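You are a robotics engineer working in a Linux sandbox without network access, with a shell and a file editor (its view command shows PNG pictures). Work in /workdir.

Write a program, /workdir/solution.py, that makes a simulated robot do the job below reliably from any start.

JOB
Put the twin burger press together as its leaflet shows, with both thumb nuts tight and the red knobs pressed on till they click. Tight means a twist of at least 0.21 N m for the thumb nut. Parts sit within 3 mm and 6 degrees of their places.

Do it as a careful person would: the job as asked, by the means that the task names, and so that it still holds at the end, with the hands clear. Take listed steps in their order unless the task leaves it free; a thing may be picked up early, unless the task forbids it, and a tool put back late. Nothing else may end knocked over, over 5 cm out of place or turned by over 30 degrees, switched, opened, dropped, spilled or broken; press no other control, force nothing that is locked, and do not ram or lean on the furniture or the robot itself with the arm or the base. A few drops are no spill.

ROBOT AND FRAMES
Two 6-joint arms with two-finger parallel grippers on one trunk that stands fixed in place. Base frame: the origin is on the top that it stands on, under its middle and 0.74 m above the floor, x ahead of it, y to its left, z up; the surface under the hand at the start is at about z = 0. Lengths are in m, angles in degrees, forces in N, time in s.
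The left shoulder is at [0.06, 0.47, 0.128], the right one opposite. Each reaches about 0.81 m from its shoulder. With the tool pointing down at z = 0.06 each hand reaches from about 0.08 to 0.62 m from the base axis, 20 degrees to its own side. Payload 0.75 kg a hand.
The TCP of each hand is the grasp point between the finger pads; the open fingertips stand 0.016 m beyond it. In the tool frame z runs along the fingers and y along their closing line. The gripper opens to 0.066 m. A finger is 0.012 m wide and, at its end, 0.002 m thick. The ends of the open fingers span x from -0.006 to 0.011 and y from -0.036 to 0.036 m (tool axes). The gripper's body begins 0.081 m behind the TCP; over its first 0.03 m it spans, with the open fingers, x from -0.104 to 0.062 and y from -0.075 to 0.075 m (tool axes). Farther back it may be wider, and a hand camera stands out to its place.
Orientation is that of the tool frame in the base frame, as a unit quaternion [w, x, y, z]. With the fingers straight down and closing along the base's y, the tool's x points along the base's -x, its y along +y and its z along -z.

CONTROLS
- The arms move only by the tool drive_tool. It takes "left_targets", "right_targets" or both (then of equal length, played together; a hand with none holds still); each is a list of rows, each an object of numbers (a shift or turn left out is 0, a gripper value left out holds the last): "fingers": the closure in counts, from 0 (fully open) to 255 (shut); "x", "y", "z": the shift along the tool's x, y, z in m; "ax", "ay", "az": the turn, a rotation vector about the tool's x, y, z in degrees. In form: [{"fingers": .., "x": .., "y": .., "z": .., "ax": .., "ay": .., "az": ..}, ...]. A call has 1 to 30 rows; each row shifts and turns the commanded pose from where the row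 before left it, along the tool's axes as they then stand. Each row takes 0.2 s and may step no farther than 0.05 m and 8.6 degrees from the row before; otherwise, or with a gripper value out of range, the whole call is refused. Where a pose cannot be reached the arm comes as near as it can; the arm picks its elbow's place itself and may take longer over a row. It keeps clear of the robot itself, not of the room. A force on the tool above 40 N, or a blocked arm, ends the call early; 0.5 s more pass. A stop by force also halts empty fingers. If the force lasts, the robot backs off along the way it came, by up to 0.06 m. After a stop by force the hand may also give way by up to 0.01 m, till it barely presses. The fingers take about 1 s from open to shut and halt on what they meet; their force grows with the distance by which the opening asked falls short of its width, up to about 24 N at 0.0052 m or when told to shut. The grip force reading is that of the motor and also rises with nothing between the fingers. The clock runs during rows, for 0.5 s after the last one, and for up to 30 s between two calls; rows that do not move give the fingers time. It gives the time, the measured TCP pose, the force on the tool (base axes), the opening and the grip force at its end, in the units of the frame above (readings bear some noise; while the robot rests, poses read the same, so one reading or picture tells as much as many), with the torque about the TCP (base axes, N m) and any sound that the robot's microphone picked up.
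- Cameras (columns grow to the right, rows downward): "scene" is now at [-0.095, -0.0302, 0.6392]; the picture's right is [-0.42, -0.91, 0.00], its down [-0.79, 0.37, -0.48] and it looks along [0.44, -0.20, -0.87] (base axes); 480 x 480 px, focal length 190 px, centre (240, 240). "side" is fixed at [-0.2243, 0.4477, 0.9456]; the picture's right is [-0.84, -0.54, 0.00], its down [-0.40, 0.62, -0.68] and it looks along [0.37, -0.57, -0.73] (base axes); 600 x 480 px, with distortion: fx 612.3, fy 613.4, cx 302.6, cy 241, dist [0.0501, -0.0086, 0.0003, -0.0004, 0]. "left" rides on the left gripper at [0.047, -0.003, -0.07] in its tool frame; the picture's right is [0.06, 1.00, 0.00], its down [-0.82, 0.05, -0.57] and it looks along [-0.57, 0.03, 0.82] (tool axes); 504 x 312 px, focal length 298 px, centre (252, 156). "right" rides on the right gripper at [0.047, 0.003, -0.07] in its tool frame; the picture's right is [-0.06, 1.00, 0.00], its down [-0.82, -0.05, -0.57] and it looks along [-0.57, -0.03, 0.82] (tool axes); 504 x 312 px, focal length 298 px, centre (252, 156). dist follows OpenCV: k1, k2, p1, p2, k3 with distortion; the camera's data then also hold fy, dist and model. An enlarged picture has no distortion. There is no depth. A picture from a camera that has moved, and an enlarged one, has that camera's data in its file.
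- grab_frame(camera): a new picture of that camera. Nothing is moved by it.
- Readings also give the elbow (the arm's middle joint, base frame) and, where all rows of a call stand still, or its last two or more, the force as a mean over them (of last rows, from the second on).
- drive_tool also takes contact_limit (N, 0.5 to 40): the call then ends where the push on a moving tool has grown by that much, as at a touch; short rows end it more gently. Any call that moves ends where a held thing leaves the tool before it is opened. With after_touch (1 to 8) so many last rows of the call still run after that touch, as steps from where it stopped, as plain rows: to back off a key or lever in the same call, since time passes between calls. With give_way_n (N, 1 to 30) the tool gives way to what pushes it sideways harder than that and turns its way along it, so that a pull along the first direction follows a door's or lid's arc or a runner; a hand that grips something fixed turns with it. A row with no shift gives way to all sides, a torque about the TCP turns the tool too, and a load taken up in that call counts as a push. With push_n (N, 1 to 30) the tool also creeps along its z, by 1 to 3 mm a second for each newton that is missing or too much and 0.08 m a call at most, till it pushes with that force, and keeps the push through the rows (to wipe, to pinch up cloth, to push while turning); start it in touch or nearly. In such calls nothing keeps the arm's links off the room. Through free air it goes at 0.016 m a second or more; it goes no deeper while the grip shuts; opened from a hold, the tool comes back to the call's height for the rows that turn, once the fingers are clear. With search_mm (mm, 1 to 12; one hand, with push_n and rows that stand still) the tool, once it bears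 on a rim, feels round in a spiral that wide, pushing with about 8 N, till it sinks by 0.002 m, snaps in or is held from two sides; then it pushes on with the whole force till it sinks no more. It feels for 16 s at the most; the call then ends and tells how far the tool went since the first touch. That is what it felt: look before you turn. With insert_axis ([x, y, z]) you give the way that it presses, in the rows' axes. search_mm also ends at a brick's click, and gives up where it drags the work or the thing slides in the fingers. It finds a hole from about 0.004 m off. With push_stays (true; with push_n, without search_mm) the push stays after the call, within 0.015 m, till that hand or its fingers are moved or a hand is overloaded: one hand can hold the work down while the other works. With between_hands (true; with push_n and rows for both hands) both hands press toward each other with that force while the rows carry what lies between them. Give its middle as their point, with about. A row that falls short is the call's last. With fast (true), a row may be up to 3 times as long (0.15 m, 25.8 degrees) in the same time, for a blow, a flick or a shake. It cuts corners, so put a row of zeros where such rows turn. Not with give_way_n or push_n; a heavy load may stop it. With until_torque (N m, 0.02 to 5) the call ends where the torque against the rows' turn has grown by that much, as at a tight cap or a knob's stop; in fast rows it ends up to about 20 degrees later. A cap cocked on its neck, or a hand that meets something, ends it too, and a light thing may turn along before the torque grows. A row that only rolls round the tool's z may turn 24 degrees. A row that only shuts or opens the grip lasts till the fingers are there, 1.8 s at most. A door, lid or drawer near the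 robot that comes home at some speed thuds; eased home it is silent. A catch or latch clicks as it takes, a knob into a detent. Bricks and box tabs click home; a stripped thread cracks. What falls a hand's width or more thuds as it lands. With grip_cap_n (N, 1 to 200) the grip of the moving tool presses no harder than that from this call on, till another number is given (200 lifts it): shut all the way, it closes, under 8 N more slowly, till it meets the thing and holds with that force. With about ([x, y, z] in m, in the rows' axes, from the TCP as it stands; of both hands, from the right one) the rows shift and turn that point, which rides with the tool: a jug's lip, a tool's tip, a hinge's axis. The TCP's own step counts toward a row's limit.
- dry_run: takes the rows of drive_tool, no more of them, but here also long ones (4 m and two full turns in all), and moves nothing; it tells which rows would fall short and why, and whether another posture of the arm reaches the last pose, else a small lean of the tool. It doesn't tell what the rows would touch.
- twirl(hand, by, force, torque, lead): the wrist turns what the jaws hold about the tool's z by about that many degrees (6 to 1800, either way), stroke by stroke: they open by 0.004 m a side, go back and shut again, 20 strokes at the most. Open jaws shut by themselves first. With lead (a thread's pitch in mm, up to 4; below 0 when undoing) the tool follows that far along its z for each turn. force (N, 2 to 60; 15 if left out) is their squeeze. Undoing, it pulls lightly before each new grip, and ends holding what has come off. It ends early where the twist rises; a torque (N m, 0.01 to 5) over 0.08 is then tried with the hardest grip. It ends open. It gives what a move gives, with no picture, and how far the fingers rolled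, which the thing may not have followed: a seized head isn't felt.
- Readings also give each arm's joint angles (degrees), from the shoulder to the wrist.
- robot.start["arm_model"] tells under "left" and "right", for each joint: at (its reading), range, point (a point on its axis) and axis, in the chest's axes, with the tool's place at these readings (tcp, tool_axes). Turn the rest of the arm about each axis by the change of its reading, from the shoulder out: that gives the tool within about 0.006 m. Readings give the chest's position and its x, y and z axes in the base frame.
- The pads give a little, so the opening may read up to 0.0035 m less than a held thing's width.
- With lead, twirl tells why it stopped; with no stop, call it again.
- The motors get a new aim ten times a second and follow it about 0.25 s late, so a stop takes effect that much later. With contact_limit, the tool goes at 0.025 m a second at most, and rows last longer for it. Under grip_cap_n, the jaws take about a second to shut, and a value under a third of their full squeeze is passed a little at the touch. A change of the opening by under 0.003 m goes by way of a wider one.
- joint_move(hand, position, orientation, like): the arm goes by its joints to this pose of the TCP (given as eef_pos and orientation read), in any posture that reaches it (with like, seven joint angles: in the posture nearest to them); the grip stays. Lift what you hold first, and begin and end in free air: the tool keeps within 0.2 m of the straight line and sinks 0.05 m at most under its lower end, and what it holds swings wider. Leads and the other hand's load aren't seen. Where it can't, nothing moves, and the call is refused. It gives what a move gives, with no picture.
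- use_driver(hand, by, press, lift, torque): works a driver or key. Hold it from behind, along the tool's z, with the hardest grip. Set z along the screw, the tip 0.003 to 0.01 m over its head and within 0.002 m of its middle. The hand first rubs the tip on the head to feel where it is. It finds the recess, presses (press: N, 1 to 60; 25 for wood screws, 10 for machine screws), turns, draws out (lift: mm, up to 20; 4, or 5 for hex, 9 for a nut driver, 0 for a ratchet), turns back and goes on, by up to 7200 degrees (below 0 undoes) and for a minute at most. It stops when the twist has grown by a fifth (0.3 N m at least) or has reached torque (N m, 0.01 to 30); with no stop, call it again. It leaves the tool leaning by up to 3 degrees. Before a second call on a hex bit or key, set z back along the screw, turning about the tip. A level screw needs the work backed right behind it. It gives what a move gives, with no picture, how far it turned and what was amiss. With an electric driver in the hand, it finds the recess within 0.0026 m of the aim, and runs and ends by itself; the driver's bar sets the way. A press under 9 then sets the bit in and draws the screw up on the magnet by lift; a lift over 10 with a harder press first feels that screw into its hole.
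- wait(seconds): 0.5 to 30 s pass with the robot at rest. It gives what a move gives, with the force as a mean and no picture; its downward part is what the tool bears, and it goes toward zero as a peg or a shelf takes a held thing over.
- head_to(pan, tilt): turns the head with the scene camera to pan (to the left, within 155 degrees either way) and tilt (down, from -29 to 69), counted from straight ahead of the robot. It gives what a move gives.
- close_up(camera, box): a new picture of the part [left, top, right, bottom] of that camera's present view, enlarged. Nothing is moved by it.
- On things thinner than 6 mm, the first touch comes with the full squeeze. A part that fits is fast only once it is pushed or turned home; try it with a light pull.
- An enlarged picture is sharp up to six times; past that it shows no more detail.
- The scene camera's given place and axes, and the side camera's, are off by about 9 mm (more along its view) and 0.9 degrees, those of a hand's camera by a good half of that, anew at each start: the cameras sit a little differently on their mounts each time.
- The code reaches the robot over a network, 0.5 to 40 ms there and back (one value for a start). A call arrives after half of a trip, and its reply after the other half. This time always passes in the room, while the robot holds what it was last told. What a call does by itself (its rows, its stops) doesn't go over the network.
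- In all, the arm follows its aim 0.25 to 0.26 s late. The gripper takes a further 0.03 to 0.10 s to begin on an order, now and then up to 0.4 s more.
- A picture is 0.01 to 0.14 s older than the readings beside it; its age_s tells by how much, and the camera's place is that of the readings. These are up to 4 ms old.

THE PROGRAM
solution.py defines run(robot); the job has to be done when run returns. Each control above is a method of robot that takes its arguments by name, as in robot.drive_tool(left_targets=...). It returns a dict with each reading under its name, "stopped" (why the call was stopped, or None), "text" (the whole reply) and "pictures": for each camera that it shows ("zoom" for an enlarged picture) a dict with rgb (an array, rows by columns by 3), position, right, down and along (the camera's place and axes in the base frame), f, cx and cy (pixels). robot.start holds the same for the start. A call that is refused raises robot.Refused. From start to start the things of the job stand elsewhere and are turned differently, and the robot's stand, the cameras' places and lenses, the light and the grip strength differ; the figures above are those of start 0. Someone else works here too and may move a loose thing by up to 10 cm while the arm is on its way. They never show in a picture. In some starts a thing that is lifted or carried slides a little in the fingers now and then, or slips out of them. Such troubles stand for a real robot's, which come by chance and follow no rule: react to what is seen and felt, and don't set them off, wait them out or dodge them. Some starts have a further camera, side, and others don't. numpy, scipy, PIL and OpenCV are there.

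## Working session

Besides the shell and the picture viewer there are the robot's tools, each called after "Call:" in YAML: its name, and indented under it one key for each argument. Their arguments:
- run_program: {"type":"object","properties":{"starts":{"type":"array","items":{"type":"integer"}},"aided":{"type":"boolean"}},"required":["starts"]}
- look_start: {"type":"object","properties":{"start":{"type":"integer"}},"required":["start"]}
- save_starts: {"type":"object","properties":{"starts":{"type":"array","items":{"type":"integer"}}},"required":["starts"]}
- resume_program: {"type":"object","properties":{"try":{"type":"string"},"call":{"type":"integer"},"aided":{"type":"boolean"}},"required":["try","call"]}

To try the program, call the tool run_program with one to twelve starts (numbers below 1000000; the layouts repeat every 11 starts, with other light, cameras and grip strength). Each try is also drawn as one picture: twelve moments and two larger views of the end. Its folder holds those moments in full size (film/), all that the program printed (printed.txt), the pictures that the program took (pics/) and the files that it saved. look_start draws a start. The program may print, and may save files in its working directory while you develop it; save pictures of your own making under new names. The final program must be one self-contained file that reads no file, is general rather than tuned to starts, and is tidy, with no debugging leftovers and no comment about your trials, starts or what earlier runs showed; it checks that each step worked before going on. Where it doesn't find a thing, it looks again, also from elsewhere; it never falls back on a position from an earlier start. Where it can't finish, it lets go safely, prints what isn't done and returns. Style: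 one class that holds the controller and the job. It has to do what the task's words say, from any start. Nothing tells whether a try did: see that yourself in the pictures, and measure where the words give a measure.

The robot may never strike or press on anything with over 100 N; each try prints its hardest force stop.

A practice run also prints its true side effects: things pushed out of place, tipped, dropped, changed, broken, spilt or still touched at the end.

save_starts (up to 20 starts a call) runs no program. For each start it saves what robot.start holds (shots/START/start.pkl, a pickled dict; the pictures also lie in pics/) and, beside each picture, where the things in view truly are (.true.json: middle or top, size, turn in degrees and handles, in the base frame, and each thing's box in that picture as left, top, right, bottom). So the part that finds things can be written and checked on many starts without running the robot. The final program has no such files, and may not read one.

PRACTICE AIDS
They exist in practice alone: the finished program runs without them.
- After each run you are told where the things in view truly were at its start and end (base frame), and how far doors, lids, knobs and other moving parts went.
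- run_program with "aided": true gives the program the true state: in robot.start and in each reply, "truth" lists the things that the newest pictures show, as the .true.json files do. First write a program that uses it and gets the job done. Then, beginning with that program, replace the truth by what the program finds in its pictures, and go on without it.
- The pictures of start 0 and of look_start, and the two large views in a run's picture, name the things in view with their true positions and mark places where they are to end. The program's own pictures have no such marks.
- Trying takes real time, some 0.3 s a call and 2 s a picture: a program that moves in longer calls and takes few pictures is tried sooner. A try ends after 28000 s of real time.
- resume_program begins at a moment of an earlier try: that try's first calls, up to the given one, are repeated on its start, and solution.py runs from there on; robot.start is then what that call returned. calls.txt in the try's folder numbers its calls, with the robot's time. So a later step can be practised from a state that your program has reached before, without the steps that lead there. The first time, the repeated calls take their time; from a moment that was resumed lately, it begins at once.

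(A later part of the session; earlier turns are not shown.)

```bash
cd /workdir && cat src/a_head.py src/b_est.py
```

```text
"""Assembles the twin burger press with the right arm.

The head camera surveys the table. The hand camera then fits edge models of the parts to its
pictures, and one Kalman filter keeps the parts' poses together with the errors of the arm and of
the camera mounts. Lengths are in metres and angles in radians; the shape tables are in millimetres.
"""
import itertools
from types import SimpleNamespace

import cv2
import numpy as np
from scipy import ndimage, stats
from scipy.spatial.transform import Rotation

MM, DEG = 1e-3, np.pi / 180
EX, EY, EZ = np.eye(3)


def pose(place=(0, 0, 0), turn=(0, 0, 0)):
    """The 4 x 4 pose with this origin and rotation vector."""
    result = np.eye(4)
    result[:3, :3] = cv2.Rodrigues(np.asarray(turn, float))[0]
    result[:3, 3] = place
    return result


def turn_of(frame):
    return Rotation.from_matrix(frame[:3, :3]).as_rotvec()


def apply(frame, points):
    """Points of a frame in the world; a stack of frames gives a stack of them."""
    origin = frame[:3, 3] if frame.ndim == 2 else frame[..., None, :3, 3]
    return np.asarray(points) @ np.swapaxes(frame[..., :3, :3], -1, -2) + origin


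def inverse(frame):
    return np.linalg.inv(frame)


def unit(vectors):
    return vectors / (np.linalg.norm(vectors, axis=-1, keepdims=True) + 1e-12)


def wrap(angle, period=2 * np.pi):
    return (angle + period / 2) % period - period / 2


def heading(vector):
    return np.arctan2(vector[1], vector[0])


def twists(frame):
    """World twists (shift, turn) of unit shifts along and unit turns about a frame's axes."""
    axes, origin = frame[:3, :3], frame[:3, 3]
    return np.block([[axes, np.cross(origin, axes.T).T], [np.zeros((3, 3)), axes]])


# An edge is a list of samples: point, tangent, the normals of the two faces that meet there and the
# radius of its rounding. An edge with normals counts only where it is part of the outline.

def samples(points, tangents, first=(0, 0, 0), second=(0, 0, 0), rounding=0.):
    columns = np.broadcast_arrays(points * MM, tangents, first, second)
    return np.column_stack([*columns, np.full(len(points), rounding * MM)])


def rim(radius, z, x=0, facing=0, rounding=0.):
    angles = np.linspace(0, 2 * np.pi, int(20 + 2 * radius), endpoint=False)
    out = np.column_stack([np.cos(angles), np.sin(angles), 0 * angles])
    points = (radius - rounding) * out + [x, 0, z - facing * rounding]
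    return samples(points, np.cross(EZ, out), out * abs(facing), facing * EZ, rounding)


def line(start, end, first=(0, 0, 0), second=(0, 0, 0), rounding=0., step=4):
    start, end = np.array(start, float), np.array(end, float)
    count = max(3, int(np.linalg.norm(end - start) / step))
    return samples(np.linspace(start, end, count), unit(end - start), first, second, rounding)


def rod(radius, low, high, x=0):
    ends = (x, 0, low), (x, 0, high)
    return np.vstack([line(*ends, rounding=radius), line(*ends[::-1], rounding=radius)])


def border(half_x, half_y, z, facing=0, rounding=0.):
    sides = []
    for out, along, reach, span in (EX, EY, half_x, half_y), (EY, EX, half_y, half_x):
        for sign in 1, -1:
            middle = sign * out * (reach - rounding) + (z - facing * rounding) * EZ
            run = along * (span - rounding - 2)
            sides.append(line(middle - run, middle + run, sign * out * abs(facing), facing * EZ, rounding))
    return sides


def shape(edges, tubes=(), slab=None):
    """Each edge is matched as one feature. Tubes (x, radius, bore, low, high) and a slab (half x, half y,
    height) are the solid parts, and the hull is points on those."""
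    features = np.concatenate([np.full(len(edge), number) for number, edge in enumerate(edges)])
    hull = [rim(radius, z, x)[::3] for x, radius, _, *ends in tubes for z in ends]
    if slab is not None:
        hull += [side[::3] for z in (0, slab[2]) for side in border(*slab[:2], z)]
    return SimpleNamespace(edges=np.vstack(edges), features=features, tubes=np.reshape(tubes, (-1, 5)) * MM,
                           slab=None if slab is None else np.array(slab) * MM, hull=np.vstack(hull or edges)[:, :3])


def finger(side):
    """The outline of a fingertip as the hand camera sees it, drawn at an opening of twice HALF_GAP."""
    strokes = np.array([[[-9.6, 2.1, -6.3], [-1.9, 0, 14.8]], [[-0.6, -0.15, 15.8], [7.6, -0.05, 15.9]],
                        [[9.05, 3.4, 12], [11.85, 10.25, -2.8]]])
    return np.vstack([line(*stroke, step=1.1) for stroke in (strokes + HALF_GAP * EY) * [1, side, 1]])


HALF_GAP = 10
SEATS, POSTS = (-36, 36), (-88, 88)
SHAPES = {
    "fingers": shape([finger(1), finger(-1)]),
    "base": shape(
        border(104.85, 44.8, 16.85, 1, 2.55)
        + [np.vstack([rim(30.5, 17.4, x), rim(32.1, 22.85, x), rim(34.2, 22.85, x)]) for x in SEATS]
        + [np.vstack([rim(8.05, 80.25, x), rim(3, 102.3, x), rod(7.95, 30, 76, x), rod(3.95, 84, 99, x)])
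           for x in POSTS],
        [(x, 34.5, 31, 17, 22) for x in SEATS] + [(x, 8, 0, 17, 80) for x in POSTS]
        + [(x, 3.7, 0, 80, 101.5) for x in POSTS], (103.8, 43.8, 16)),
    "ring": shape([np.vstack([rim(29.75, 32.05), rim(27, 31), rim(27, 1.2), rod(30.15, 3, 29)])],
                  [(0, 30, 27, 0, 31)]),
    "disc": shape([np.vstack([rim(26.2, 10.1, 0, 1, 2.1), rim(26.2, -0.1, 0, -1, 2.1)])], [(0, 25.6, 0, 0.6, 9.4)]),
    "plunger": shape([np.vstack([rim(26.3, 16), rim(26.3, 0.1, 0, -1, 2)]),
                      np.vstack([rod(6, 22, 78), rim(6.05, 80.9, 0, 1), rod(4, 83, 92), rim(2.8, 94.6)])],
                     [(0, 25.8, 0, 1, 16), (0, 6, 0, 16, 80), (0, 3.8, 0, 80, 93)]),
    "bridge": shape(border(101.95, 13.85, 9.75) + [rim(6.8, 9.75, x) for x in SEATS]
                    + [rim(4.65, 9.75, x) for x in POSTS], slab=(102, 14, 10)),
    "nut": shape([np.vstack([rim(14.55, 15.05), rim(4.15, 15.05), rim(14.3, 4.3, 0, -1), rim(8.7, 0), rim(4.75, 0)])],
                 [(0, 14.3, 4.2, 4.5, 15), (0, 8.7, 3.6, 0, 4.5)]),
    "knob": shape([np.vstack([rim(15.8, 23.85, 0, 1, 3.3), rim(15.8, 12.9, 0, -1, 1.5), rim(9.7, 0), rim(4.4, 0),
                              rod(9.7, 2, 10)])],
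                  [(0, 15.3, 0, 13.5, 22), (0, 9.7, 0, 0, 13.5)]),
}
FEATURES = max(model.features.max() for model in SHAPES.values()) + 1

# How each kind shows from above: its colour, the height of the face that has it, and that face's
# size as a radius or as half length and half width.
FACES = {"base": ("green", 17, (105, 45)), "bridge": ("pale", 10, (102, 14)), "plunger": ("pale", 13, 26),
         "disc": ("pale", 10, 26), "ring": ("pale", 32, 28.5), "nut": ("dark", 12, 15), "knob": ("red", 19, 16)}

# The parts in the leaflet's order. On the part: the width that the fingers hold, its height, and the
# height of the fingertips. How much wider they open to let go, and the leans that the hand may have.
# For its underside, above the table: where it must pass into a narrow fit, the depth to which the hand
# brings it and where it rests. Its distance from the press's middle, and the kind of part that it goes
# into or onto where that is loose itself.
HANDLING = {kind: SimpleNamespace(**dict(zip(
    ("width", "height", "grip", "slack", "leans", "gates", "depth", "rest", "pitch", "mate"), row)))
    for kind, row in {
        "ring": (60, 32, 15, 6, (-18, 18), (23,), 17, 17, 36, None),
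        "disc": (52, 10, 4.6, 4, (-3, 3), (49,), 46.2, 17, 36, "ring"),
        "plunger": (12, 95, 48, 12, (-6, 18), (49,), 27, 27, 36, "ring"),
        "bridge": (28, 10, 2.5, 12, (-18, 18), (121.5, 108, 102), 80, 80, 0, None),
        "nut": (29.5, 15, 6.5, 12, (-12, 12), (102.3,), 98.5, 90, 88, None),
        "knob": (32, 26, 13, 12, (-6, 6), (121.5,), 115, 111.5, 36, "plunger")}.items()}
STEPS = [(kind, side) for kind, handling in HANDLING.items() for side in ((1, -1) if handling.pitch else (0,))]

# The width of a plunger's pin, the height at which its rod ends, and the grips that serve where the usual
# one is out of reach.
PIN_WIDTH, ROD_END, HIGH_GRIPS = 8, 81, (66, 88)

# The nuts' thread pitch in mm, and the push of a touch in N.
THREAD, TOUCH = 1.25, 5

# In N m: the twist that is tight, that aimed at, the wrist's own drag and the most that its reading is off.
TIGHT, TWIST, DRAG, JITTER = 0.21, 0.3, 0.04, 0.12

# The share of its edges that a newly found thing must show.
CERTAIN = {"base": 0.55, "ring": 0.62, "disc": 0.62, "plunger": 0.45, "bridge": 0.75, "nut": 0.7, "knob": 0.76}

# Doubts about a pose: sideways and upward in mm, tilt and turn in degrees.
STEADY, NUDGED, LYING = (0.25, 0.1, 0.25, 0.25), (0.8, 0, 0, 0.5), (8, 0.05, 0.05, 4)
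SEATED, SLID, ASKEW, FALLEN = (0.45, 0.15, 0.25, 0.3), (2, 2, 3, 3), (6, 6, 10, 8), (10, 10, 15, 0)

# The ways in which a fallen part may point: headings and tilts.
ATTITUDES = [(yaw, tilt) for tilt in np.linspace(0, np.pi, 9)
             for yaw in np.linspace(0, 2 * np.pi, int(16 * np.sin(tilt)) + 1, endpoint=False)]

SHOULDER = np.array([0.06, -0.47, 0.128])
LINKS = np.array([SHOULDER, [0, 0, 0], [0.05955, 0, 0.3], [0, 0, 0.3], [0, 0, 0], [0, 0, 0]])
AXES = np.array([EZ, EY, EY, EZ, EY, EZ])
TOOL_LENGTH, TIP, OPEN = 0.2, 0.016, 0.066
PINCH = np.array([0.003, 0, TIP])
STILL = {"z": 0.}
MOUNT = pose([0.0473, 0.0028, -0.07], np.array([-26.88, -28.52, 90.17]) * DEG)

# The outline of one finger in the tool's frame, with y counted outward from its pad.
FINGER = np.array([[-26, 6.7, -52], [-1.55, -0.15, 15.8], [8.55, -0.05, 15.9], [8.3, 1.7, 15.9], [15.2, 18.2, -20],
                   [25.8, 6.8, -46.7], [22, 34, -50]])

# The joints' limits, and how far each must be led to overcome its friction.
LIMITS = np.array([[-170, -100, 24, -170, 12, -170], [170, 66, 172, 170, 122, 170]]) * DEG
FRICTION = np.array([0.13, 0.8, 0.36, 0.16, 0.22, 0.18]) * DEG

# Balls (x, y, z, radius) that enclose a finger, with y counted from its pad, and the rest of the hand.
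FINGER_BALLS = np.array([[0.5, 1.5, 14, 2], [6.5, 1.5, 14, 2], [-2, 4.5, 3, 4], [7, 4.5, 3, 4], [-4, 8, -12, 7],
                         [7, 8, -12, 7], [-8, 13, -30, 11], [9, 13, -30, 11], [-12, 18, -55, 15], [12, 18, -55, 15]])
HAND_BALLS = np.array([[x, y, -97, 17] for x in (-25, 10) for y in (-60, -30, 0, 30, 60)]
                      + [[47, 0, -77, 16], [-80, 0, -106, 27], [-55, 0, -115, 25], [0, 0, -135, 36], [0, 0, -195, 36]])

# Those that enclose the back of the elbow, in metres in the upper arm's frame.
ELBOW_BALLS = np.array([[0, -0.03, 0.3, 0.036], [0, 0.03, 0.3, 0.036]])

# The arm's foot, whose rim stands clear of the table.
FOOT_RADIUS, FOOT_PLACE = 125, SHOULDER * [1, 1, 0]
FOOT = shape([rim(FOOT_RADIUS, 14)], [(0, FOOT_RADIUS - 4, 0, 14, 30)])

# The robot's own shoulder and neck: x, y, radius and height.
COLUMNS = np.array([[0.06, -0.47, 0.07, 0.17], [-0.06, -0.47, 0.055, 0.09], [0, 0, 0.048, 0.04], [-0.01, 0, 0.035, 0.7]])

# Where the filter's state keeps the errors of the arm's joints and of the two cameras' mounts.
# Six entries for each thing follow.
JOINTS, HAND_CAMERA, HEAD_CAMERA = slice(0, 6), slice(6, 12), slice(12, 18)

# The map of the table: rows run along x and columns along y.
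CELL = 1.5 * MM
MAP_X, MAP_Y = np.arange(-0.12, 0.70, CELL), np.arange(-0.76, 0.32, CELL)
GRID = np.dstack(np.meshgrid(MAP_X, MAP_Y, 0, indexing="ij"))
WORK_AREA = (abs(GRID[..., 0] - 0.28) < 0.36) & (GRID[..., 1] < 0.24)
VOXEL = 4 * CELL


def chain(joints):
    """The frames of the arm's six joints and of the tool; joints may be a stack of postures."""
    joints = np.asarray(joints)
    frame, frames = np.eye(4), []
    for link, axis, angle in zip(LINKS, AXES, np.moveaxis(joints, -1, 0)):
        step = np.tile(pose(link), angle.shape + (1, 1))
        i, j = (0, 1) if axis[2] else (2, 0)
        step[..., i, i] = step[..., j, j] = np.cos(angle)
        step[..., j, i], step[..., i, j] = np.sin(angle), -np.sin(angle)
        frame = frame @ step
        frames.append(frame)
    return frames + [frame @ pose(TOOL_LENGTH * EZ)]


def solve_arm(tool):
    """The elbow-up posture for a tool pose, or for a stack of them; stretched where out of reach."""
    wrist = tool[..., :3, 3] - TOOL_LENGTH * tool[..., :3, 2] - SHOULDER
    upper, fore, crank = np.linalg.norm(LINKS[2]), LINKS[3, 2], np.arctan2(LINKS[2, 0], LINKS[2, 2])
    waist, out = np.arctan2(wrist[..., 1], wrist[..., 0]), np.hypot(wrist[..., 0], wrist[..., 1])
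    bend = np.arccos(np.clip((out ** 2 + wrist[..., 2] ** 2 - upper ** 2 - fore ** 2) / (2 * upper * fore), -1, 1))
    pitch = np.arctan2(out, wrist[..., 2]) - np.arctan2(fore * np.sin(bend), upper + fore * np.cos(bend))
    arm = np.stack([waist, pitch - crank, bend + crank], -1)
    forearm = chain(np.concatenate([arm, 0 * arm], -1))[2]
    rest = np.swapaxes(forearm[..., :3, :3], -1, -2) @ tool[..., :3, :3]
    hand = [np.arctan2(rest[..., 1, 2], rest[..., 0, 2]), np.arccos(np.clip(rest[..., 2, 2], -1, 1)),
            np.arctan2(rest[..., 2, 1], -rest[..., 2, 0])]
    return np.concatenate([arm, np.stack(hand, -1)], -1)


def blend(start, end, count):
    """Poses on the straight way from one to another, the first left out."""
    turn = turn_of(inverse(start) @ end)
    return np.array([pose((end - start)[:3, 3] * share) @ start @ pose(turn=turn * share)
                     for share in np.arange(1, count + 1) / count])


def pointing(place, yaw, lean=0., local=(0, 0, 0)):
    """The tool pose, fingers down, that has its point local at this place; a lean tips them along the yaw."""
    return pose(place, yaw * EZ) @ pose(turn=(np.pi - lean) * EY) @ pose(-np.asarray(local))


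def sample(image, points):
    """Interpolated values of an image at points given as (column, row)."""
    points = np.asarray(points, np.float32)
    return cv2.remap(image, points[..., 0], points[..., 1], cv2.INTER_LINEAR)


class PressAssembler:
    def __init__(self, robot):
        self.robot = robot
        self.reading = robot.start
        self.errors = np.zeros(HEAD_CAMERA.stop)
        self.covariance = np.diag(np.r_[np.array([2, 1, 0.6, 4, 1.8, 1.8]) * DEG, [5 * MM] * 3, [0.6 * DEG] * 3,
                                        [10 * MM] * 3, [1 * DEG] * 3] ** 2)
        self.things, self.fitted = [], {}
        self.fingers = self.add("fingers")
        self.put(self.fingers, "hand", self.where("hand"), (0.1, 0.1, 0.1, 0.1))
        self.seen_from = self.posture()
        self.aim, self.sense, self.lag = self.tool_reading(), np.zeros(6), np.zeros(6)
        self.clicked = False
        self.wall, self.first_survey, self.clutter, self.room = pose(SHOULDER - 0.13 * EY), None, None, None
        self.base = self.add("base")
        self.parts = [self.add(kind) for kind in FACES for step in STEPS if step[0] == kind]

    def call(self, control, **arguments):
        reply = getattr(self.robot, control)(**arguments)
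        if "right_eef_pos" in reply:
            self.reading = reply
        self.clicked |= any(sound in str(reply.get("heard")) for sound in ("snap", "click"))
        return reply

    # ---- what the robot believes ----
< truncated lines 298-347 >
...rrier."""
        thing.carrier, thing.pose = carrier, inverse(self.where(carrier)) @ frame
        self.covariance[thing.slot] = self.covariance[:, thing.slot] = 0
        self.loosen(thing, spread)

    def forget(self, thing):
        if thing.pose is not None:
            thing.last_seen, thing.carrier, thing.pose = self.where(thing), None, None

    def known(self):
        """The base and the parts, as far as their poses are known."""
        return [thing for thing in [self.base] + self.parts
                if thing.pose is not None and (thing.carrier is not self.base or self.base.pose is not None)]

    def held(self):
        return next((part for part in self.parts if part.carrier == "hand"), None)

    def loosen(self, thing, spread):
        """Adds doubt to a pose: sideways and upward in mm, then tilt and turn in degrees."""
        side, up, tilt, spin = spread
        doubt = np.array([side * MM, side * MM, up * MM, tilt * DEG, tilt * DEG, spin * DEG])
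        self.covariance[thing.slot, thing.slot] += np.diag(doubt ** 2 + 1e-12)

    def beliefs(self):
        return self.errors.copy(), [thing.pose for thing in self.things]

    def believe(self, beliefs, change=None):
        errors, poses = beliefs
        change = np.zeros(len(self.covariance)) if change is None else change
        self.errors = errors + change[:len(errors)]
        for thing, old in zip(self.things, poses):
            thing.pose = None if old is None else old @ pose(*change[thing.slot].reshape(2, 3))

    # ---- fitting edge models to pictures ----

    def develop(self, shot, from_hand):
        """A picture with its colour gradients and the posture in which it was taken."""
        rgb = np.sqrt(np.asarray(shot["rgb"], np.float32) * 255)
        smooth = cv2.GaussianBlur(rgb, (0, 0), 0.9)
        dx, dy = (cv2.Scharr(smooth, -1, *order) / 32 for order in ((1, 0), (0, 1)))
        noise = 0.3 + 0.8 * np.median(np.sqrt((dx * dx + dy * dy).sum(2)))
        dx, dy = dx / noise, dy / noise
        grain = np.dstack([(dx * dx - dy * dy).sum(2), (2 * dx * dy).sum(2)])
        given = pose(shot["position"], Rotation.from_matrix(
            np.column_stack([shot["right"], shot["down"], shot["along"]])).as_rotvec())
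        return SimpleNamespace(
            rgb=np.asarray(shot["rgb"]), given=given, focal=shot["f"], size=np.array(rgb.shape[1::-1]),
            centre=np.array([shot["cx"], shot["cy"]]) - 0.5, opening=self.opening(),
            joints=self.posture() if from_hand else None, slopes=(dx, dy),
            grain=grain / (np.linalg.norm(grain, axis=2, keepdims=True) + 12))

    @staticmethod
    def project(picture, camera, points):
        local = apply(inverse(camera), points)
        return picture.centre + picture.focal * local[..., :2] / np.maximum(local[..., 2:], 0.004)

    def open_view(self, picture):
        """A mask: 2 where the view is open, 1 where the fingers cover it and 0 along the picture's edge."""
        mask = np.full(picture.size[::-1] - 6, 2, np.uint8)
        if picture.joints is not None:
            camera = inverse(self.hand(picture.joints)[0]) @ self.camera(picture)[0]
            for side in 1, -1:
                corners = (FINGER * MM + picture.opening / 2 * EY) * [1, side, 1]
                hull = cv2.convexHull(self.project(picture, camera, corners).astype(np.int32) - 3)
                cv2.fillConvexPoly(mask, hull, 1)
                cv2.polylines(mask, [hull], True, 1, int(picture.focal / 40) + 1)
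        return np.pad(mask, 3)

    @staticmethod
    def blocked(solid, starts, eye, margin):
        """Which sight lines from these points to the eye pass through the solid grown by the margin."""
        ways = eye - starts + 1e-9

        def between(axis, low, high):
            ends = np.array([low - margin - starts[:, axis], high + margin - starts[:, axis]]) / ways[:, axis]
            return ends.min(0), ends.max(0)

        def within(x, radius):
            offset, square = starts[:, :2] - [x, 0], (ways[:, :2] ** 2).sum(1)
            middle = -(offset * ways[:, :2]).sum(1) / square
            half = np.sqrt(np.maximum(middle ** 2 - ((offset ** 2).sum(1) - radius ** 2) / square, 0))
            return middle - half, middle + half

        def overlap(*spans):
            return np.max([s[0] for s in spans], 0).clip(0), np.min([s[1] for s in spans], 0).clip(None, 1)

        hit = np.zeros(len(starts), bool)
        for x, radius, bore, low, high in solid.tubes:
            enter, leave = overlap(within(x, radius + margin), between(2, low, high))
            first, last = within(x, np.maximum(bore - margin, 0) * (bore > 0))
            hit |= (enter < leave) & ((enter < first) | (leave > last))
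        if solid.slab is not None:
            x, y, z = solid.slab
            enter, leave = overlap(between(0, -x, x), between(1, -y, y), between(2, 0, z))
            hit |= enter < leave
        return hit

    def edges_of(self, thing, picture, eye):
        """The samples of a thing's edges that make its outline from this eye: where they are, which way is
        outward, and how the state moves them that way."""
        frame, slopes = self.frame(thing, picture.joints)
        points, tangents, first, second, rounding = np.split(thing.shape.edges, [3, 6, 9, 12], 1)
        if thing.kind == "fingers":
            points = points + np.sign(points * EY) * (picture.opening / 2 - HALF_GAP * MM)
        across = unit(np.cross(tangents, apply(inverse(frame), eye) - points))
        across[(across * (first + second)).sum(1) < 0] *= -1
        seen = ((across * first).sum(1) >= 0) & ((across * second).sum(1) >= 0)
        points, across = apply(frame, points + rounding * across)[seen], across[seen] @ frame[:3, :3].T
        return points, across, np.hstack([across, np.cross(points, across)]) @ slopes, thing.shape.features[seen]

    def outline(self, picture, thing, mask):
        """The thing's visible edge samples in the picture; the base's take in the parts that are fitted to it."""
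        camera, camera_slopes = self.camera(picture)
        members = [thing] + [part for part in self.fitted.values() if part.carrier is thing]
        edges = [self.edges_of(member, picture, camera[:3, 3]) for member in members]
        owners = np.repeat([member.number for member in members], [len(edge[0]) for edge in edges])
        points, across, slopes, features = (np.concatenate(column) for column in zip(*edges))
        pixels = self.project(picture, camera, points)
        seen = sample(mask, pixels[None])[0] > (thing.kind != "fingers")
        seen[seen] = ~self.blocked(FOOT, points[seen] - FOOT_PLACE, camera[:3, 3] - FOOT_PLACE, 0)
        for other in self.known():
            if seen.any():
                local = inverse(self.frame(other, picture.joints)[0])
                margin = np.where(owners[seen] == other.number, -0.4, 1.8 if other.carrier == "hand" else 0.8) * MM
                seen[seen] = ~self.blocked(other.shape, apply(local, points[seen]), apply(local, camera[:3, 3]), margin)
        points, across = points[seen], across[seen]
        normals = across @ camera[:3, :2]
        depths = (points - camera[:3, 3]) @ camera[:3, 2]
        return SimpleNamespace(
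            pixels=pixels[seen], normals=unit(normals), scale=depths * np.linalg.norm(normals, axis=1) / picture.focal,
            slopes=slopes[seen] - np.hstack([across, np.cross(points, across)]) @ camera_slopes,
            features=(features + FEATURES * owners)[seen])

    @staticmethod
    def nearest_edges(picture, outline, reach):
        """For each sample, the offset of the best edge within reach along its normal, and its weight."""
        normals = outline.normals[:, None]
        reach = np.maximum(reach / outline.scale, 1.5)[:, None]
        steps = np.arange(-np.ceil(reach.max()) - 1, np.ceil(reach.max()) + 1.1, 0.5)
        dx, dy = (sample(slope, outline.pixels[:, None] + steps[:, None] * normals) for slope in picture.slopes)
        across = np.linalg.norm(dx * normals[..., :1] + dy * normals[..., 1:], axis=-1)
        along = np.linalg.norm(dy * normals[..., :1] - dx * normals[..., 1:], axis=-1)
        before, here, after = across[:, :-2], across[:, 1:-1], across[:, 2:]
        offsets = steps[1:-1] + 0.25 * (before - after) / np.minimum(before - 2 * here + after, -1e-6)
        clear = (here - 1.5 * along[:, 1:-1] - 0.7).clip(0) * (here >= before) * (here > after) * (abs(offsets) < reach)
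        weights = clear / (clear + 2)
        best = np.arange(len(reach)), (weights * np.exp(-1.5 * (steps[1:-1] / reach) ** 2)).argmax(1)
        return offsets[best].clip(-99, 99) * outline.scale, weights[best]

    @staticmethod
    def best_shifts(picture, outline, reach, groups):
        """Shifts each group of samples as a whole to where it meets most edges; gives offsets and weights."""
        scale, count = np.median(outline.scale), int(np.clip(reach / MM, 6, 20))
        field = cv2.GaussianBlur(picture.grain, (0, 0), 0.6 * reach / count / scale)
        steps = np.linspace(-1, 1, 2 * count + 1) * reach / scale
        shifts = np.dstack(np.meshgrid(steps, steps)).reshape(-1, 2)
        shifts = shifts[np.linalg.norm(shifts, axis=1) <= steps[-1]]
        x, y = outline.normals.T
        met = np.einsum("nsk,nk->ns", sample(field, outline.pixels[:, None] + shifts),
                        np.column_stack([x * x - y * y, 2 * x * y]))
        offsets, weights = np.zeros((2, len(x)))
        for members in (groups == group for group in np.unique(groups)):
            score = met[members].mean(0) * (1 - 0.2 * (shifts ** 2).sum(1) / steps[-1] ** 2)
            offsets[members] = outline.normals[members] @ shifts[score.argmax()] * outline.scale[members]
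            weights[members] = np.clip(3 * score.max(), 0, 1) * min(1, 30 / members.sum(), members.sum() / 12)
        return offsets, weights

    def match(self, pictures, thing, reach):
        """Moves the beliefs to where the thing's edges show, each sought up to reach from where it is expected.

        Returns the share of the expected edges that show, and the covariance that goes with the result.
        """
        start, change = self.beliefs(), np.zeros(len(self.covariance))
        stages = [("whole", reach)]
        stages += [("features", window * MM) for window in (14, 10, 7, 5, 3.5, 2.5) if window * MM < reach / 2]
        stages += [("samples", window * MM) for window in (1.6, 1.2, 0.9, 0.7, 0.5, 0.5)]
        masks = [self.open_view(picture) for picture in pictures]
        for stage, window in stages:
            rows, found = [], np.zeros((2, FEATURES * len(self.things)))
            for picture, mask in zip(pictures, masks):
                outline = self.outline(picture, thing, mask)
                if len(outline.scale) < 6:
                    continue
                if stage == "samples":
                    offsets, weights = self.nearest_edges(picture, outline, window)
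                    found += [np.bincount(outline.features, hits, found.shape[1]) for hits in (weights > 0.25, None)]
                else:
                    offsets, weights = self.best_shifts(picture, outline, window, outline.features * (stage != "whole"))
                noise = np.hypot(0.4 * MM if stage == "samples" else window / 5, 1.5 * outline.scale)
                rows.append((outline.slopes, offsets + outline.slopes @ change, weights / noise ** 2,
                             np.maximum(window / 4, outline.scale)))
            if not rows:
                return 0, self.covariance
            slopes, offsets, weights, slack = (np.concatenate(column) for column in zip(*rows))
            trust = weights
            for _ in range(4):
                information = slopes.T @ (slopes * trust[:, None])
                posterior = np.linalg.solve(np.eye(len(change)) + self.covariance @ information, self.covariance)
                change = posterior @ (slopes.T @ (trust * offsets))
                trust = weights / (1 + ((offsets - slopes @ change) / slack) ** 2)
            self.believe(start, change)
        counts = np.minimum(found[1], 25)
        share = (counts * found[0] / np.maximum(found[1], 1)).sum() / max(counts.sum(), 20)
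        return share, (posterior + posterior.T) / 2

    def fit(self, pictures, thing, reach, enough=0.65):
        """Takes over the match if the thing shows enough of its edges, and tells whether it did."""
        start = self.beliefs()
        share, covariance = self.match(pictures, thing, reach)
        if share >= enough:
            self.covariance = covariance
        else:
            self.believe(start)
        return share >= enough

    def follow_up(self, pictures, thing, *doubts):
        """Fits a thing that may have moved. A greater doubt counts only where it explains clearly more."""
        enough = 0.6 if thing.carrier == "hand" else min(CERTAIN[thing.kind] + 0.05, 0.65)
        start, prior, result = self.beliefs(), self.covariance, None
        for doubt in doubts:
            if enough < 0.93:
                self.covariance = prior.copy()
                self.loosen(thing, doubt)
                share, covariance = self.match(pictures, thing, (2.5 + 2 * doubt[0]) * MM)
                if share >= enough:
                    enough, result = share + 0.08, (self.beliefs(), covariance)
                self.believe(start)
        beliefs, self.covariance = result or (start, prior)
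        self.believe(beliefs)
        return result is not None

    def try_poses(self, pictures, thing, frames, doubt):
        """Fits a thing on trial from each of these world poses. Of the one that explains most edges, gives
        the share that shows and the pose that it took."""
        start, prior, results = self.beliefs(), self.covariance, []
        reach = (2.5 + 2 * doubt[0] + doubt[2] * DEG * HANDLING[thing.kind].height) * MM
        for frame in frames:
            self.covariance = 0 * prior
            self.put(thing, thing.carrier, frame, doubt)
            share, frame = self.match(pictures, thing, reach)[0], self.where(thing)
            if apply(frame, thing.shape.hull)[:, 2].min() > -5 * MM:
                results.append(((share - 0.6) * self.samples_in_view(pictures, thing), share, frame))
        self.covariance = prior
        self.believe(start)
        return max(results, key=lambda result: result[0], default=(0, 0, None))[1:]

    def samples_in_view(self, pictures, thing):
        return sum(len(self.outline(picture, thing, self.open_view(picture)).pixels) for picture in pictures)

    def guess(self, pictures, thing, carrier, frames, doubt, enough=0.7):
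        """Fits the thing from the first of these world poses at which it shows; it is forgotten if none does."""
        for frame in frames:
            self.put(thing, carrier, frame, doubt)
            if self.fit(pictures, thing, (2.5 + 2 * doubt[0]) * MM, enough):
                return True
        self.forget(thing)
        return False
```

```bash
cd /workdir && sed -n 1,80p src/b_est.py
```

```text
class PressAssembler:
    def __init__(self, robot):
        self.robot = robot
        self.reading = robot.start
        self.errors = np.zeros(HEAD_CAMERA.stop)
        self.covariance = np.diag(np.r_[np.array([2, 1, 0.6, 4, 1.8, 1.8]) * DEG, [5 * MM] * 3, [0.6 * DEG] * 3,
                                        [10 * MM] * 3, [1 * DEG] * 3] ** 2)
        self.things, self.fitted = [], {}
        self.fingers = self.add("fingers")
        self.put(self.fingers, "hand", self.where("hand"), (0.1, 0.1, 0.1, 0.1))
        self.seen_from = self.posture()
        self.aim, self.sense, self.lag = self.tool_reading(), np.zeros(6), np.zeros(6)
        self.clicked = False
        self.wall, self.first_survey, self.clutter, self.room = pose(SHOULDER - 0.13 * EY), None, None, None
        self.base = self.add("base")
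        self.parts = [self.add(kind) for kind in FACES for step in STEPS if step[0] == kind]

    def call(self, control, **arguments):
        reply = getattr(self.robot, control)(**arguments)
        if "right_eef_pos" in reply:
            self.reading = reply
        self.clicked |= any(sound in str(reply.get("heard")) for sound in ("snap", "click"))
        return reply

    # ---- what the robot believes ----

    def tool_reading(self, hand="right"):
        w, x, y, z = self.reading[hand + "_orientation"]
        return pose(self.reading[hand + "_eef_pos"], Rotation.from_quat([x, y, z, w]).as_rotvec())

    def posture(self):
        return solve_arm(self.tool_reading())

    def hand(self, joints=None):
        """The tool's true pose at these joint readings, and its twists by the filter's state."""
        joints = self.posture() if joints is None else joints
        frames = chain(joints + self.errors[JOINTS])
        slopes = np.zeros((6, len(self.covariance)))
        slopes[:, JOINTS] = np.column_stack([twists(f)[:, 3:] @ axis for f, axis in zip(frames, AXES)])
        return frames[-1], slopes

    def frame(self, thing, joints=None):
        """A thing's pose in the world, and its twists. It rests on the table, on a thing or in the hand."""
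        if thing is None:
            return np.eye(4), np.zeros((6, len(self.covariance)))
        if thing == "hand":
            return self.hand(joints)
        carrier, slopes = self.frame(thing.carrier, joints)
        frame = carrier @ thing.pose
        slopes[:, thing.slot] += twists(frame)
        return frame, slopes

    def where(self, thing):
        return self.frame(thing)[0]

    def camera(self, picture):
        if picture.joints is None:
            frame, slopes, slot = picture.given, self.frame(None)[1], HEAD_CAMERA
        else:
            (frame, slopes), slot = self.hand(picture.joints), HAND_CAMERA
            frame = frame @ MOUNT
        frame = frame @ pose(*self.errors[slot].reshape(2, 3))
        slopes[:, slot] += twists(frame)
        return frame, slopes

    def add(self, kind):
        size = len(self.covariance)
        self.covariance = np.pad(self.covariance, (0, 6))
        thing = SimpleNamespace(kind=kind, shape=SHAPES[kind], number=len(self.things), slot=slice(size, size + 6),
                                carrier=None, pose=None, last_seen=None)
        self.things.append(thing)
        return thing

    def put(self, thing, carrier, frame, spread):
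        """Believes a thing to be at this world pose from now on, riding on the carrier."""
        thing.carrier, thing.pose = carrier, inverse(self.where(carrier)) @ frame
        self.covariance[thing.slot] = self.covariance[:, thing.slot] = 0
        self.loosen(thing, spread)

    def forget(self, thing):
```

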